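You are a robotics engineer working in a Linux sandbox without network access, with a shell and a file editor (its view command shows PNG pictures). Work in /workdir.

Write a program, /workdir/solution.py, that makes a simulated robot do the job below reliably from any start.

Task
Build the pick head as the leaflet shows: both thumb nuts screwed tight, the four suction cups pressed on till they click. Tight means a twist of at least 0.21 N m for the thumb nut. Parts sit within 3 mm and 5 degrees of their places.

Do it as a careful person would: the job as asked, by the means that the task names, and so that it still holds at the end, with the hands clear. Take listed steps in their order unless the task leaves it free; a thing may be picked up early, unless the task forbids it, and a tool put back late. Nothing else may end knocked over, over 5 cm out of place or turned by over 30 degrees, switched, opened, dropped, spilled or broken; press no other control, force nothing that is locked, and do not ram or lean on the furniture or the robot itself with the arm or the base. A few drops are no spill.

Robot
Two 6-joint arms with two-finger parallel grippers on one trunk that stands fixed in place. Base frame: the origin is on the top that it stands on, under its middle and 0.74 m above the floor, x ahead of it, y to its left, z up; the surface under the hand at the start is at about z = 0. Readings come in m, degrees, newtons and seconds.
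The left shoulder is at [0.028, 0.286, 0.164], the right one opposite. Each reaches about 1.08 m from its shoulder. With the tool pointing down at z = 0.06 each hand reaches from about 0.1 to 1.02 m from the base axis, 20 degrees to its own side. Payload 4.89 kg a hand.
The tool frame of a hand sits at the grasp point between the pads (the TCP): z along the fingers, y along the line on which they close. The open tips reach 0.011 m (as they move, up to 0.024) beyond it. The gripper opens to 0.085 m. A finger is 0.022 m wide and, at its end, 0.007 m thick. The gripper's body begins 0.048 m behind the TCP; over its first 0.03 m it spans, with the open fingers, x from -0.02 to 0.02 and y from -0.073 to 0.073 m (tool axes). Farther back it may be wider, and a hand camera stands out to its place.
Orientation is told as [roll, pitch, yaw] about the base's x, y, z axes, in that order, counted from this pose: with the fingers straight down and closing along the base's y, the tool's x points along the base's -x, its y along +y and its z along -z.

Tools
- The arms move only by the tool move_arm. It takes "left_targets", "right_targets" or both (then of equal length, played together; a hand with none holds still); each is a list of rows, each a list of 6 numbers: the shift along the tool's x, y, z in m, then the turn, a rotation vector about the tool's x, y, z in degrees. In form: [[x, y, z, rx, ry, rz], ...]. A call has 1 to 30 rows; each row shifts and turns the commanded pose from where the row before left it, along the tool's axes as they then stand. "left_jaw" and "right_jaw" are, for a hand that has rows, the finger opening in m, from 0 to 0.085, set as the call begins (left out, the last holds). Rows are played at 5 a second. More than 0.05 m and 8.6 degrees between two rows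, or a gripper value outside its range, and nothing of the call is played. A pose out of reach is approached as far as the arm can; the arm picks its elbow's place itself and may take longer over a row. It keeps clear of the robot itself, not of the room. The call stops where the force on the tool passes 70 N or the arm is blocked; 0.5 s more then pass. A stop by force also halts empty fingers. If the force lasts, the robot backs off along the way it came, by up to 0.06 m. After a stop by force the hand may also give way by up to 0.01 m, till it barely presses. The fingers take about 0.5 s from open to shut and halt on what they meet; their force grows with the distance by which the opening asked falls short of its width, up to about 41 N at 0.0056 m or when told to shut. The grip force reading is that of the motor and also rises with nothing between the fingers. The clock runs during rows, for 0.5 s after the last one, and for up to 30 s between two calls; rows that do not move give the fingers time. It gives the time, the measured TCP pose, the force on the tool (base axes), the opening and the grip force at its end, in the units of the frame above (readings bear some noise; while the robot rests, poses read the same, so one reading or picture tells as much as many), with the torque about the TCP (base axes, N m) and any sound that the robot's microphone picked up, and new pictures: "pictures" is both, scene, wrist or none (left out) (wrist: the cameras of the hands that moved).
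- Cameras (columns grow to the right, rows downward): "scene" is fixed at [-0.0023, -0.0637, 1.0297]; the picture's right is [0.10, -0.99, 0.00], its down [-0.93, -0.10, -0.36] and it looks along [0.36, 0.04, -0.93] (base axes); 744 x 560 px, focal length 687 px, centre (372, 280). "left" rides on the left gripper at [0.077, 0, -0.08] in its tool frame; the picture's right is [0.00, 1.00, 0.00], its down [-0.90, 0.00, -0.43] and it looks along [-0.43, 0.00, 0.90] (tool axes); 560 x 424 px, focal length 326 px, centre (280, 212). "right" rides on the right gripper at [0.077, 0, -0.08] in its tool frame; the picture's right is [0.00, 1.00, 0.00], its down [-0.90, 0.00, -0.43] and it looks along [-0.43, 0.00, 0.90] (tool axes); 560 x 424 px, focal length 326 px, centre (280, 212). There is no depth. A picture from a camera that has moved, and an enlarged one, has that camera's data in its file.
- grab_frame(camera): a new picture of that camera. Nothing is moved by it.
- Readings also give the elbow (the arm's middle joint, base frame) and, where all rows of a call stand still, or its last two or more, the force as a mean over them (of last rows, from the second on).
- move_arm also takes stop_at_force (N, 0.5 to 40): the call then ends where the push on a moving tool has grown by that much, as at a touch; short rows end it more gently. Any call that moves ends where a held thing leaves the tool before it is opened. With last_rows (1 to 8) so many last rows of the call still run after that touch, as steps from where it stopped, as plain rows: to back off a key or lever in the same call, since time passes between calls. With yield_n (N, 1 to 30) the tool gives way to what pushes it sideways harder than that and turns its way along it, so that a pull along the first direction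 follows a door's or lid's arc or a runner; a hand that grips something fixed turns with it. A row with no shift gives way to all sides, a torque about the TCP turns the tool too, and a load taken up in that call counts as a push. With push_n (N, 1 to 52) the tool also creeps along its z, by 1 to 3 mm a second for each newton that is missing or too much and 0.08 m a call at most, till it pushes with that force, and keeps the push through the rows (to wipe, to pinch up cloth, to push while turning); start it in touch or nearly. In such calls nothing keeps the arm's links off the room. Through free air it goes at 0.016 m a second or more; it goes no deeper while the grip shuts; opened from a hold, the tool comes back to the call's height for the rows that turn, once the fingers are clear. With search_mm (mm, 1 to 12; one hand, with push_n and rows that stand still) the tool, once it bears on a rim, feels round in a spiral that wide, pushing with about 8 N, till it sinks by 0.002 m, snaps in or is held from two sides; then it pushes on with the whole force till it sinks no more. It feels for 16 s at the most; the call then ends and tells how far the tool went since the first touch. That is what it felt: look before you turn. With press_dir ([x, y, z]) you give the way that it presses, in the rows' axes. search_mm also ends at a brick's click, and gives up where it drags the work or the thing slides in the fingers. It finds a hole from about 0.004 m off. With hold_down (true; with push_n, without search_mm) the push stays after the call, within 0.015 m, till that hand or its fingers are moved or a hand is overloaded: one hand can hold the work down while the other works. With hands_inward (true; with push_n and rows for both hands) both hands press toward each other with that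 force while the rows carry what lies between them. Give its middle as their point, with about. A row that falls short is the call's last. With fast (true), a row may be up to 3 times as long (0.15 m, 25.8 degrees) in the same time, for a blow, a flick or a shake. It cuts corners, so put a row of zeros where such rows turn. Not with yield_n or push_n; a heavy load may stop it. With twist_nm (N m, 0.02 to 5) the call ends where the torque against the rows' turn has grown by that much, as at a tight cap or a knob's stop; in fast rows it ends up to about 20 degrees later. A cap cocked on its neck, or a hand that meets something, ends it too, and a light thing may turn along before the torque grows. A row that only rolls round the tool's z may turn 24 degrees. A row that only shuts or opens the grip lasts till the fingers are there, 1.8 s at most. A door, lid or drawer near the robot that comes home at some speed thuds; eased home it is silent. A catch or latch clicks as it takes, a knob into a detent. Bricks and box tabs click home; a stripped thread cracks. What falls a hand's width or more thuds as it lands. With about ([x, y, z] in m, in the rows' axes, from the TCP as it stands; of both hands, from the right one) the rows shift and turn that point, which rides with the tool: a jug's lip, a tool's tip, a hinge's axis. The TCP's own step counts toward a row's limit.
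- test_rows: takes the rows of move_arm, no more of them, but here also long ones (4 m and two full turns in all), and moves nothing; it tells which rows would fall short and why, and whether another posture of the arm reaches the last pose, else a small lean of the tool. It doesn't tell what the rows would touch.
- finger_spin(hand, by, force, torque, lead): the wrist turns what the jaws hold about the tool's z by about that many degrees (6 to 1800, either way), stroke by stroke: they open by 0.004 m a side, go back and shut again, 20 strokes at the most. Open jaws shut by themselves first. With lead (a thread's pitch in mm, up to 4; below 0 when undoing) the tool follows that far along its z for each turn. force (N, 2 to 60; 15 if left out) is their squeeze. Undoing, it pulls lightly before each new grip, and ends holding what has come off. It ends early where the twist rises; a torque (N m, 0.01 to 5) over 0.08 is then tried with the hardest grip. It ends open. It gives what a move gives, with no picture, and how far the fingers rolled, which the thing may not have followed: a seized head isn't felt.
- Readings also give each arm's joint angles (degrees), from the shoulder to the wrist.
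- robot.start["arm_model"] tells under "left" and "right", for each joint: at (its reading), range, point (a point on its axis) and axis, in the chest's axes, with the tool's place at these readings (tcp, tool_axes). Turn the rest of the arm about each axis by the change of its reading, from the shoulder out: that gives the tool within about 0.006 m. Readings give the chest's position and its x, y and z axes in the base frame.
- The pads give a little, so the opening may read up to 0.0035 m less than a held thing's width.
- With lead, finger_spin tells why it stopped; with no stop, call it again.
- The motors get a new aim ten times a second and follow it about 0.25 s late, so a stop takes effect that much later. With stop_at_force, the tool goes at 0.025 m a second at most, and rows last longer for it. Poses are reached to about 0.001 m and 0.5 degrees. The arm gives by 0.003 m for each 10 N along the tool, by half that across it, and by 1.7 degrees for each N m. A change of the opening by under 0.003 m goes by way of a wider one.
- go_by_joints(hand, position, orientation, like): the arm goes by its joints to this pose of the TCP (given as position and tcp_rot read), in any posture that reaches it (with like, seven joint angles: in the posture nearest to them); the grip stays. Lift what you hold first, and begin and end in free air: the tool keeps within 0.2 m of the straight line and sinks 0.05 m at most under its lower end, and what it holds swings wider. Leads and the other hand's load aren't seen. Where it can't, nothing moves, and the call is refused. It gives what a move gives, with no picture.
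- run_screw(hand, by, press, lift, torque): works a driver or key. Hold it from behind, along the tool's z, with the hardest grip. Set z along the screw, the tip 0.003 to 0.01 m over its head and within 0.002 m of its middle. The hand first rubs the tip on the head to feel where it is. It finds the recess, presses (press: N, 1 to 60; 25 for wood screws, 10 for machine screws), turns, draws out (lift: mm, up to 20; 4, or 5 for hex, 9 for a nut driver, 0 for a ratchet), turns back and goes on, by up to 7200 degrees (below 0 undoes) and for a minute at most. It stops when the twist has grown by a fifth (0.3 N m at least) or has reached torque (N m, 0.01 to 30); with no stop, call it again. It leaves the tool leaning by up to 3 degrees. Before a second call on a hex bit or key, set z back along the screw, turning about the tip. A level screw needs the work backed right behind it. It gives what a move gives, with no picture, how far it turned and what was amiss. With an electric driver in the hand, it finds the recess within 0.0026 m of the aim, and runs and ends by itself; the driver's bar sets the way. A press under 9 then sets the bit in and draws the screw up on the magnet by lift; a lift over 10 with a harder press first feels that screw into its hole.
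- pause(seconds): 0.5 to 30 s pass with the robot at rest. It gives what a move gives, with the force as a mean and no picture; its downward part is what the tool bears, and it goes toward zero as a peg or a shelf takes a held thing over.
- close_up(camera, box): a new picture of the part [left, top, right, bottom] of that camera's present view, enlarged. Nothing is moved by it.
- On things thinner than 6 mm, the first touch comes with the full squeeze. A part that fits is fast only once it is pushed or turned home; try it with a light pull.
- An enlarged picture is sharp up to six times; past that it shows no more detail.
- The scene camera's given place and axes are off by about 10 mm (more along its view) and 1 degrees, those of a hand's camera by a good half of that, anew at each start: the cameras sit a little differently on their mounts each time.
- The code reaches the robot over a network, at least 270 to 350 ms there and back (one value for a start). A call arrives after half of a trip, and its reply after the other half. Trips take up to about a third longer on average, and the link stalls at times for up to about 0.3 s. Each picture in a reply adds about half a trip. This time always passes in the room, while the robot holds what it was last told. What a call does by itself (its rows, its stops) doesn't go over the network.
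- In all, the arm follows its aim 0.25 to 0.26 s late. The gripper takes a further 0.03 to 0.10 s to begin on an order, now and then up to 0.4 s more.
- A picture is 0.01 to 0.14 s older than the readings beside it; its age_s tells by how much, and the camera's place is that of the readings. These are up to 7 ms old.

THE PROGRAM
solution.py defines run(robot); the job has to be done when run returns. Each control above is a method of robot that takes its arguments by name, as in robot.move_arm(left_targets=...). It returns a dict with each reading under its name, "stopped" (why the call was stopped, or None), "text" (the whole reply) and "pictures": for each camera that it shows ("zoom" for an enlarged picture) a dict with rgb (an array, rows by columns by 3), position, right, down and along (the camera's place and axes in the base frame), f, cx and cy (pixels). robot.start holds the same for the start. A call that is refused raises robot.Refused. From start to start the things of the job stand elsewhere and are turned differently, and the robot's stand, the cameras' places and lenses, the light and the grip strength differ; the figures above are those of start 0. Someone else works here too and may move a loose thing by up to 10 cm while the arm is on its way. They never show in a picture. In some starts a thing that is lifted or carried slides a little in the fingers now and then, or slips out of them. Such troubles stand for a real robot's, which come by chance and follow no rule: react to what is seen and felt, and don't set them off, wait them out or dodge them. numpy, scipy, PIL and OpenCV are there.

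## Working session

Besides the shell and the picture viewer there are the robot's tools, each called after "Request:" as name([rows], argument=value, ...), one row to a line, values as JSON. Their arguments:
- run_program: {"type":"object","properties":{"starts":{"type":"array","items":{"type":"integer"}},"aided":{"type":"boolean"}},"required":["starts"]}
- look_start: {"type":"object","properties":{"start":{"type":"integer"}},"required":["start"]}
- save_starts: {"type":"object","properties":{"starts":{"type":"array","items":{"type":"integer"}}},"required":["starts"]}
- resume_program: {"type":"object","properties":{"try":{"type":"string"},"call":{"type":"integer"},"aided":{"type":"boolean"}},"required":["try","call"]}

Start 0 reads:
time_s: 0.0
left_position: [0.5344, 0.171, 0.3476]
left_tcp_rot: [0.0, 0.0, 0.0]
left_wrist_force: [0.0, 0.4, 0.0]
left_wrist_torque: [0.03, -0.03, 0.02]
left_opening: 0.0852
left_finger_force: 0.1
left_joint angles: [13.2, 3.6, 0.0, 86.2, 89.8, 90.0, 13.2]
left_elbow: [0.0854, 0.4062, 0.5893]
right_position: [0.4954, -0.2634, 0.3045]
right_tcp_rot: [0.0, 0.0, 0.0]
right_wrist_force: [0.2, 0.3, 0.1]
right_wrist_torque: [-0.01, -0.03, -0.03]
right_opening: 0.0853
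right_finger_force: 0.1
right_joint angles: [2.9, -6.4, 0.0, 102.2, 95.8, 90.0, 2.9]
right_elbow: [0.0123, -0.4138, 0.5846]
chest position: [0.0001, 0.0002, 0.1638]
chest axes: [[1.0, 0.0, 0.0], [0.0, 1.0, 0.0], [0.0, 0.0, 1.0]]
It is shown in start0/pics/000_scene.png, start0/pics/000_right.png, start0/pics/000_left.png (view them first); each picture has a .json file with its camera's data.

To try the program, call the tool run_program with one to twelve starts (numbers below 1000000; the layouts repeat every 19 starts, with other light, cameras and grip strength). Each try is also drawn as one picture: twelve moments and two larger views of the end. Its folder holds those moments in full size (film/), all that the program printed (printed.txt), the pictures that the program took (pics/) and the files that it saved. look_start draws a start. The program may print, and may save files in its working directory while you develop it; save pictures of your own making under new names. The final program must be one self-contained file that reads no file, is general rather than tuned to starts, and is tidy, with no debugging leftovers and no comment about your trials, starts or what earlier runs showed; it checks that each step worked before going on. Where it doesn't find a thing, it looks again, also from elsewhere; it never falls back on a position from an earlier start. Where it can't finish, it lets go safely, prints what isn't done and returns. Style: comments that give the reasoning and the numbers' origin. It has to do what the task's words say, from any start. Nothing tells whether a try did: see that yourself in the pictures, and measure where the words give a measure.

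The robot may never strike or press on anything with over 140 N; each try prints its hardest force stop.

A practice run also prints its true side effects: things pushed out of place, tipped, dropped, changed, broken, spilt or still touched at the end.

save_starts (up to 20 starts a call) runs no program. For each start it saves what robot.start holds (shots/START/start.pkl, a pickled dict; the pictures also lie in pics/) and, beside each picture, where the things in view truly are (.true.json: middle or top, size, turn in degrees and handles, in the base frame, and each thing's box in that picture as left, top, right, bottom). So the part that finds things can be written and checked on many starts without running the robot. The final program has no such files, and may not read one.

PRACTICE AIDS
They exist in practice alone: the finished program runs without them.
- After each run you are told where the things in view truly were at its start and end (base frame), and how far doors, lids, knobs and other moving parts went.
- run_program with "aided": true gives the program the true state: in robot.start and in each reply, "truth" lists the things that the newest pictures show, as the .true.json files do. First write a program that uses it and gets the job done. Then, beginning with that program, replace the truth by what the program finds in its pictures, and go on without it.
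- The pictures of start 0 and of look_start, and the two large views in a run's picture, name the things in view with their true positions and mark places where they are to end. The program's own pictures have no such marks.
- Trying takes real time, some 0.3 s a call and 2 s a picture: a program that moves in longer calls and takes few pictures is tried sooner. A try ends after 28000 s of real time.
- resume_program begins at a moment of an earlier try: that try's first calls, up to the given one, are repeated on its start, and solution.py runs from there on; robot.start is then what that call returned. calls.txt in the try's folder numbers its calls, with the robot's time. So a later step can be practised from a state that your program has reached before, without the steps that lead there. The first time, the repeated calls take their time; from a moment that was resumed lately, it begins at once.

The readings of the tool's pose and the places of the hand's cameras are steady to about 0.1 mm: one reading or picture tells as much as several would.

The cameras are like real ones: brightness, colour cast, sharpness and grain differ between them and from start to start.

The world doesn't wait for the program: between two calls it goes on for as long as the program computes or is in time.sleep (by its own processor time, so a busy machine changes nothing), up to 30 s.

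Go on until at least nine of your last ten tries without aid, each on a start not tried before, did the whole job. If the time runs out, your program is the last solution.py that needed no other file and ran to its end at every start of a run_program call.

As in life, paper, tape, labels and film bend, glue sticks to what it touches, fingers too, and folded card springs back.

```bash
cd /workdir; ls -laR . | head -50; cat start0/pics/*.json; nproc; free -g; python3 -V
```

```text
.:
total 16
drwxr-xr-x  4 agent agent 4096 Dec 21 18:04 .
drwxr-xr-x 22 root  root  4096 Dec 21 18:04 ..
drwxr-xr-x  2 agent agent 4096 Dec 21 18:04 pics
drwxr-xr-x  3 agent agent 4096 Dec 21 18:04 start0

./pics:
total 8
drwxr-xr-x 2 agent agent 4096 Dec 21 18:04 .
drwxr-xr-x 4 agent agent 4096 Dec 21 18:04 ..

./start0:
total 12
drwxr-xr-x 3 agent agent 4096 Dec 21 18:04 .
drwxr-xr-x 4 agent agent 4096 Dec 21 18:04 ..
drwxr-xr-x 2 agent agent 4096 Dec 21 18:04 pics

./start0/pics:
total 1124
drwxr-xr-x 2 agent agent   4096 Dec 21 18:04 .
drwxr-xr-x 3 agent agent   4096 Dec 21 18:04 ..
-rw-r--r-- 1 agent agent    196 Jan  1  1970 000_left.json
-rw-r--r-- 1 agent agent 286791 Jan  1  1970 000_left.png
-rw-r--r-- 1 agent agent    197 Jan  1  1970 000_right.json
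-rw-r--r-- 1 agent agent 285628 Jan  1  1970 000_right.png
-rw-r--r-- 1 agent agent    198 Jan  1  1970 000_scene.json
-rw-r--r-- 1 agent agent 552437 Jan  1  1970 000_scene.png
{"position": [0.4578, 0.1709, 0.4284], "right": [-0.0004, 1.0, -0.001], "down": [0.9027, 0.0008, 0.4305], "along": [0.4305, -0.0007, -0.9027], "f": 326.5, "cx": 280.0, "cy": 212.0, "age_s": 0.048}{"position": [0.4185, -0.2631, 0.384], "right": [-0.0004, 1.0, -0.0004], "down": [0.9025, 0.0005, 0.4307], "along": [0.4307, -0.0002, -0.9025], "f": 326.5, "cx": 280.0, "cy": 212.0, "age_s": 0.047}{"position": [-0.0023, -0.0637, 1.0297], "right": [0.1027, -0.9947, 0.0], "down": [-0.929, -0.096, -0.3574], "along": [0.3555, 0.0367, -0.9339], "f": 687.0, "cx": 372.0, "cy": 280.0, "age_s": 0.051}2
               total        used        free      shared  buff/cache   available
Mem:               3           0           3           0           0           3
Swap:              0           0           0
Python 3.13.15
```

View /workdir/start0/pics/000_scene.png

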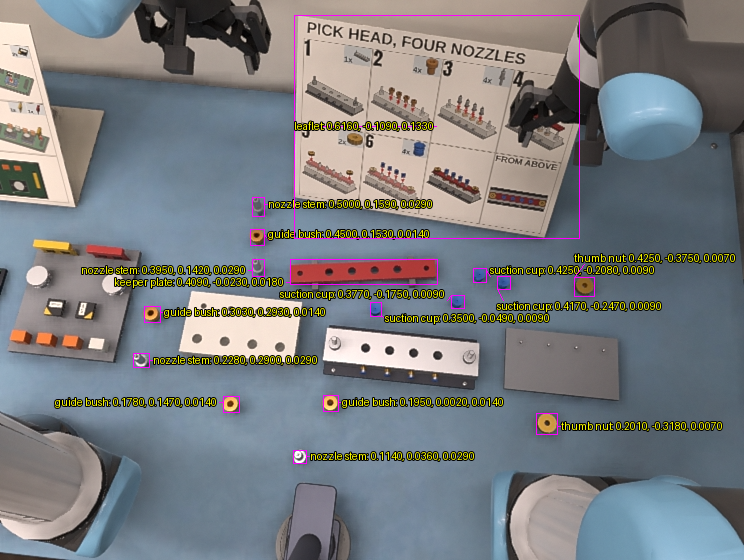

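View /workdir/start0/pics/000_right.png

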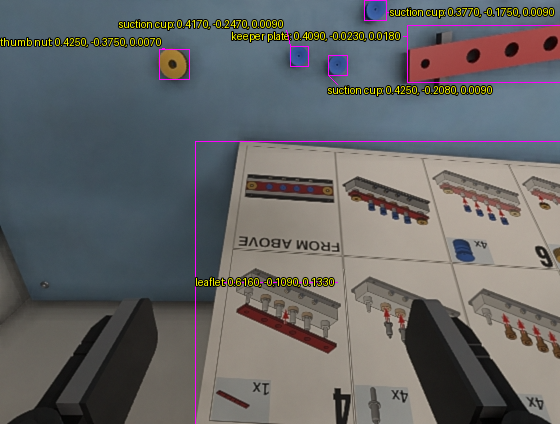

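View /workdir/start0/pics/000_left.png

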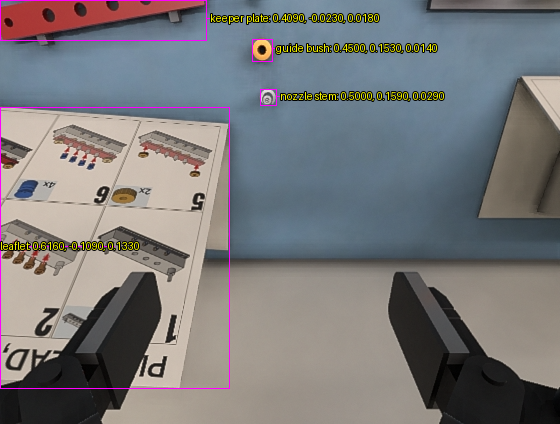

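Request:
save_starts(starts=[0,1,2,3,4,5,6,7,8,9,10,11,12,13,14,15,16,17,18])

```text
shots/0: start.pkl, pics/000_scene.true.json, pics/000_right.true.json, pics/000_left.true.json
shots/1: start.pkl, pics/000_scene.true.json, pics/000_right.true.json, pics/000_left.true.json
shots/2: start.pkl, pics/000_scene.true.json, pics/000_right.true.json, pics/000_left.true.json
shots/3: start.pkl, pics/000_scene.true.json, pics/000_right.true.json, pics/000_left.true.json
shots/4: start.pkl, pics/000_scene.true.json, pics/000_right.true.json, pics/000_left.true.json
shots/5: start.pkl, pics/000_scene.true.json, pics/000_right.true.json, pics/000_left.true.json
shots/6: start.pkl, pics/000_scene.true.json, pics/000_right.true.json, pics/000_left.true.json
shots/7: start.pkl, pics/000_scene.true.json, pics/000_right.true.json, pics/000_left.true.json
shots/8: start.pkl, pics/000_scene.true.json, pics/000_right.true.json, pics/000_left.true.json
shots/9: start.pkl, pics/000_scene.true.json, pics/000_right.true.json, pics/000_left.true.json
shots/10: start.pkl, pics/000_scene.true.json, pics/000_right.true.json, pics/000_left.true.json
shots/11: start.pkl, pics/000_scene.true.json, pics/000_right.true.json, pics/000_left.true.json
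shots/12: start.pkl, pics/000_scene.true.json, pics/000_right.true.json, pics/000_left.true.json
shots/13: start.pkl, pics/000_scene.true.json, pics/000_right.true.json, pics/000_left.true.json
shots/14: start.pkl, pics/000_scene.true.json, pics/000_right.true.json, pics/000_left.true.json
shots/15: start.pkl, pics/000_scene.true.json, pics/000_right.true.json, pics/000_left.true.json
shots/16: start.pkl, pics/000_scene.true.json, pics/000_right.true.json, pics/000_left.true.json
shots/17: start.pkl, pics/000_scene.true.json, pics/000_right.true.json, pics/000_left.true.json
shots/18: start.pkl, pics/000_scene.true.json, pics/000_right.true.json, pics/000_left.true.json
```

```bash
cd /workdir; ls -R shots | head -40; cat shots/0/pics/*scene*.true.json; python3 -c "
import pickle
d=pickle.load(open('shots/0/start.pkl','rb'))
for k,v in d.items():
    if k!='pictures': print(k,':',v)
"; pip list 2>/dev/null
```

```text
shots:
0
1
10
11
12
13
14
15
16
17
18
2
3
4
5
6
7
8
9

shots/0:
pics
start.pkl

shots/0/pics:
000_left.json
000_left.png
000_left.true.json
000_right.json
000_right.png
000_right.true.json
000_scene.json
000_scene.png
000_scene.true.json

shots/1:
pics
start.pkl

{"time_s": 0.0, "things": [{"name": "guide bush", "centre": [0.195, 0.002, 0.014], "size": [0.022, 0.021, 0.027], "yaw": 56.0, "tilt": 0, "foot_top_z": [0.0, 0.027], "box": [323, 395, 338, 411]}, {"name": "nozzle stem", "centre": [0.228, 0.29, 0.029], "size": [0.018, 0.018, 0.058], "yaw": -147.0, "tilt": 0, "foot_top_z": [0.0, 0.059], "box": [133, 353, 149, 367]}, {"name": "guide bush", "centre": [0.178, 0.147, 0.014], "size": [0.022, 0.021, 0.027], "yaw": -33.0, "tilt": 0, "foot_top_z": [0.0, 0.027], "box": [223, 396, 239, 412]}, {"name": "nozzle stem", "centre": [0.5, 0.159, 0.029], "size": [0.018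, 0.018, 0.058], "yaw": 69.0, "tilt": 0, "foot_top_z": [0.0, 0.059], "box": [252, 197, 264, 216]}, {"name": "guide bush", "centre": [0.303, 0.293, 0.014], "size": [0.022, 0.021, 0.027], "yaw": 41.0, "tilt": 0, "foot_top_z": [0.0, 0.027], "box": [144, 306, 160, 322]}, {"name": "nozzle stem", "centre": [0.114, 0.036, 0.029], "size": [0.018, 0.018, 0.058], "yaw": 57.0, "tilt": 0, "foot_top_z": [0.0, 0.059], "box": [293, 450, 306, 463]}, {"name": "guide bush", "centre": [0.45, 0.153, 0.014], "size": [0.022, 0.021, 0.027], "yaw": -39.0, "tilt": 0, "foot_top_z": [0.0, 0.027], "box": [250, 229, 264, 245]}, {"name": "nozzle stem", "centre": [0.395, 0.142, 0.029], "size": [0.018, 0.018, 0.058], "yaw": -65.0, "tilt": 0, "foot_top_z": [0.0, 0.059], "box": [252, 259, 264, 276]}, {"name": "keeper plate", "centre": [0.409, -0.023, 0.018], "size": [0.23, 0.03, 0.008], "yaw": -81.0, "tilt": 0, "foot_top_z": [0.014, 0.022], "box": [290, 259, 437, 284]}, {"name": "suction cup", "centre": [0.425, -0.208, 0.009], "size": [0.017, 0.017, 0.018], "yaw": -87.0, "tilt": 0, "foot_top_z": [0.0, 0.018], "box": [473, 268, 486, 282]}, {"name": "suction cup", "centre": [0.417, -0.247, 0.009], "size": [0.017, 0.017, 0.018], "yaw": 72.0, "tilt": 0, "foot_top_z": [0.0, 0.018], "box": [497, 276, 510, 289]}, {"name": "suction cup", "centre": [0.35, -0.049, 0.009], "size": [0.017, 0.017, 0.018], "yaw": -101.0, "tilt": 0, "foot_top_z": [0.0, 0.018], "box": [370, 302, 381, 316]}, {"name": "suction cup", "centre": [0.377, -0.175, 0.009], "size": [0.017, 0.017, 0.018], "yaw": 146.0, "tilt": 0, "foot_top_z": [0.0, 0.018], "box": [451, 295, 464, 308]}, {"name": "thumb nut", "centre": [0.201, -0.318, 0.007], "size": [0.028, 0.028, 0.014], "yaw": -75.0, "tilt": 0, "foot_top_z": [0.0, 0.014], "box": [536, 413, 557,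 434]}, {"name": "thumb nut", "centre": [0.425, -0.375, 0.007], "size": [0.028, 0.028, 0.014], "yaw": 33.0, "tilt": 0, "foot_top_z": [0.0, 0.014], "box": [574, 277, 594, 296]}, {"name": "leaflet", "centre": [0.616, -0.109, 0.133], "size": [0.42, 0.193, 0.265], "yaw": -94.0, "tilt": 0, "foot_top_z": [0.0, 0.265], "box": [294, 15, 579, 238]}]}stopped : None
text : time_s: 0.0
left_position: [0.5344, 0.171, 0.3476]
left_tcp_rot: [0.0, 0.0, 0.0]
left_wrist_force: [0.0, 0.4, 0.0]
left_wrist_torque: [0.03, -0.03, 0.02]
left_opening: 0.0852
left_finger_force: 0.1
left_joint angles: [13.2, 3.6, 0.0, 86.2, 89.8, 90.0, 13.2]
left_elbow: [0.0854, 0.4062, 0.5893]
right_position: [0.4954, -0.2634, 0.3045]
right_tcp_rot: [0.0, 0.0, 0.0]
right_wrist_force: [0.2, 0.3, 0.1]
right_wrist_torque: [-0.01, -0.03, -0.03]
right_opening: 0.0853
right_finger_force: 0.1
right_joint angles: [2.9, -6.4, 0.0, 102.2, 95.8, 90.0, 2.9]
right_elbow: [0.0123, -0.4138, 0.5846]
chest position: [0.0001, 0.0002, 0.1638]
chest axes: [[1.0, 0.0, 0.0], [0.0, 1.0, 0.0], [0.0, 0.0, 1.0]]
time_s : 0.0
left_position : [0.5344, 0.171, 0.3476]
left_tcp_rot : [0.0, 0.0, 0.0]
left_wrist_force : [0.0, 0.4, 0.0]
left_wrist_torque : [0.03, -0.03, 0.02]
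left_opening : 0.0852
left_finger_force : 0.1
left_joint angles : [13.2, 3.6, 0.0, 86.2, 89.8, 90.0, 13.2]
left_elbow : [0.0854, 0.4062, 0.5893]
right_position : [0.4954, -0.2634, 0.3045]
right_tcp_rot : [0.0, 0.0, 0.0]
right_wrist_force : [0.2, 0.3, 0.1]
right_wrist_torque : [-0.01, -0.03, -0.03]
right_opening : 0.0853
right_finger_force : 0.1
right_joint angles : [2.9, -6.4, 0.0, 102.2, 95.8, 90.0, 2.9]
right_elbow : [0.0123, -0.4138, 0.5846]
chest position : [0.0001, 0.0002, 0.1638]
chest axes : [[1.0, 0.0, 0.0], [0.0, 1.0, 0.0], [0.0, 0.0, 1.0]]
arm_model : {'left': {'at': [13.22, 3.61, 0.0, 86.19, 89.81, 89.99, 13.23], 'range': [[-170.0, 170.0], [-95.0, 112.0], [0.0, 0.0], [2.0, 164.0], [-66.0, 273.0], [-170.0, 170.0], [-175.0, 175.0]], 'point': [[0.06, 0.42, 0.0], [0.0285, 0.2857, 0.0], [0.0285, 0.2857, 0.0], [0.0844, 0.4071, 0.4242], [0.4661, 0.3175, 0.4255], [0.437, 0.1938, 0.4255], [0.5344, 0.1709, 0.3256]], 'axis': [[0.0, 0.0, -1.0], [0.2286, 0.9735, 0.0], [0.0, 0.0, 0.0], [0.2286, 0.9735, 0.0], [-0.2286, -0.9735, 0.0], [0.9735, -0.2286, 0.0002], [-0.0001, 0.0003, 1.0]], 'slides': [False, False, False, False, False, False, False], 'tcp': [0.5344, 0.1709, 0.1835], 'tool_axes': [[-1.0, -0.0002, -0.0001], [-0.0002, 1.0, -0.0003], [0.0001, -0.0003, -1.0]]}, 'right': {'at': [2.94, -6.38, 0.0, 102.22, 95.85, 90.0, 2.94], 'range': [[-170.0, 170.0], [-95.0, 112.0], [0.0, 0.0], [2.0, 164.0], [-66.0, 273.0], [-170.0, 170.0], [-175.0, 175.0]], 'point': [[0.06, -0.42, 0.0], [0.0529, -0.2822, 0.0], [0.0529, -0.2822, 0.0], [0.0125, -0.4154, 0.4224], [0.4019, -0.3954, 0.3825], [0.3954, -0.2686, 0.3825], [0.4953, -0.2634, 0.2826]], 'axis': [[0.0, 0.0, 1.0], [-0.0514, 0.9987, 0.0], [0.0, 0.0, 0.0], [-0.0514, 0.9987, 0.0], [0.0514, -0.9987, 0.0], [-0.9987, -0.0514, -0.0002], [0.0002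, 0.0001, -1.0]], 'slides': [False, False, False, False, False, False, False], 'tcp': [0.4953, -0.2634, 0.1405], 'tool_axes': [[-1.0, 0.0, -0.0002], [0.0, 1.0, 0.0001], [0.0002, 0.0001, -1.0]]}}
```

```bash
cd /workdir; python3 -c "
from PIL import Image
import numpy as np
ims=[Image.open(f'shots/{i}/pics/000_scene.png').convert('RGB') for i in range(19)]
for k in range(0,19,4):
    W=Image.new('RGB',(744*2,560*2))
    for j,im in enumerate(ims[k:k+4]): W.paste(im,((j%2)*744,(j//2)*560))
    W.save(f'pics/sheet{k}.png')
"; python3 -c "import cv2, scipy, numpy; print(cv2.__version__, scipy.__version__, numpy.__version__)"; python3 -c "import matplotlib"; python3 -c "import sklearn"; python3 -c "import torch"; which gcc g++
```

```text
4.12.0 1.16.1 2.3.5Traceback (most recent call last):
  File "<string>", line 1, in <module>
    import matplotlib
ModuleNotFoundError: No module named 'matplotlib'
Traceback (most recent call last):
  File "<string>", line 1, in <module>
    import sklearn
ModuleNotFoundError: No module named 'sklearn'
Traceback (most recent call last):
  File "<string>", line 1, in <module>
    import torch
ModuleNotFoundError: No module named 'torch'
which: no gcc in (/usr/local/sbin:/usr/local/bin:/usr/sbin:/usr/bin:/sbin:/bin)
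which: no g++ in (/usr/local/sbin:/usr/local/bin:/usr/sbin:/usr/bin:/sbin:/bin)
```

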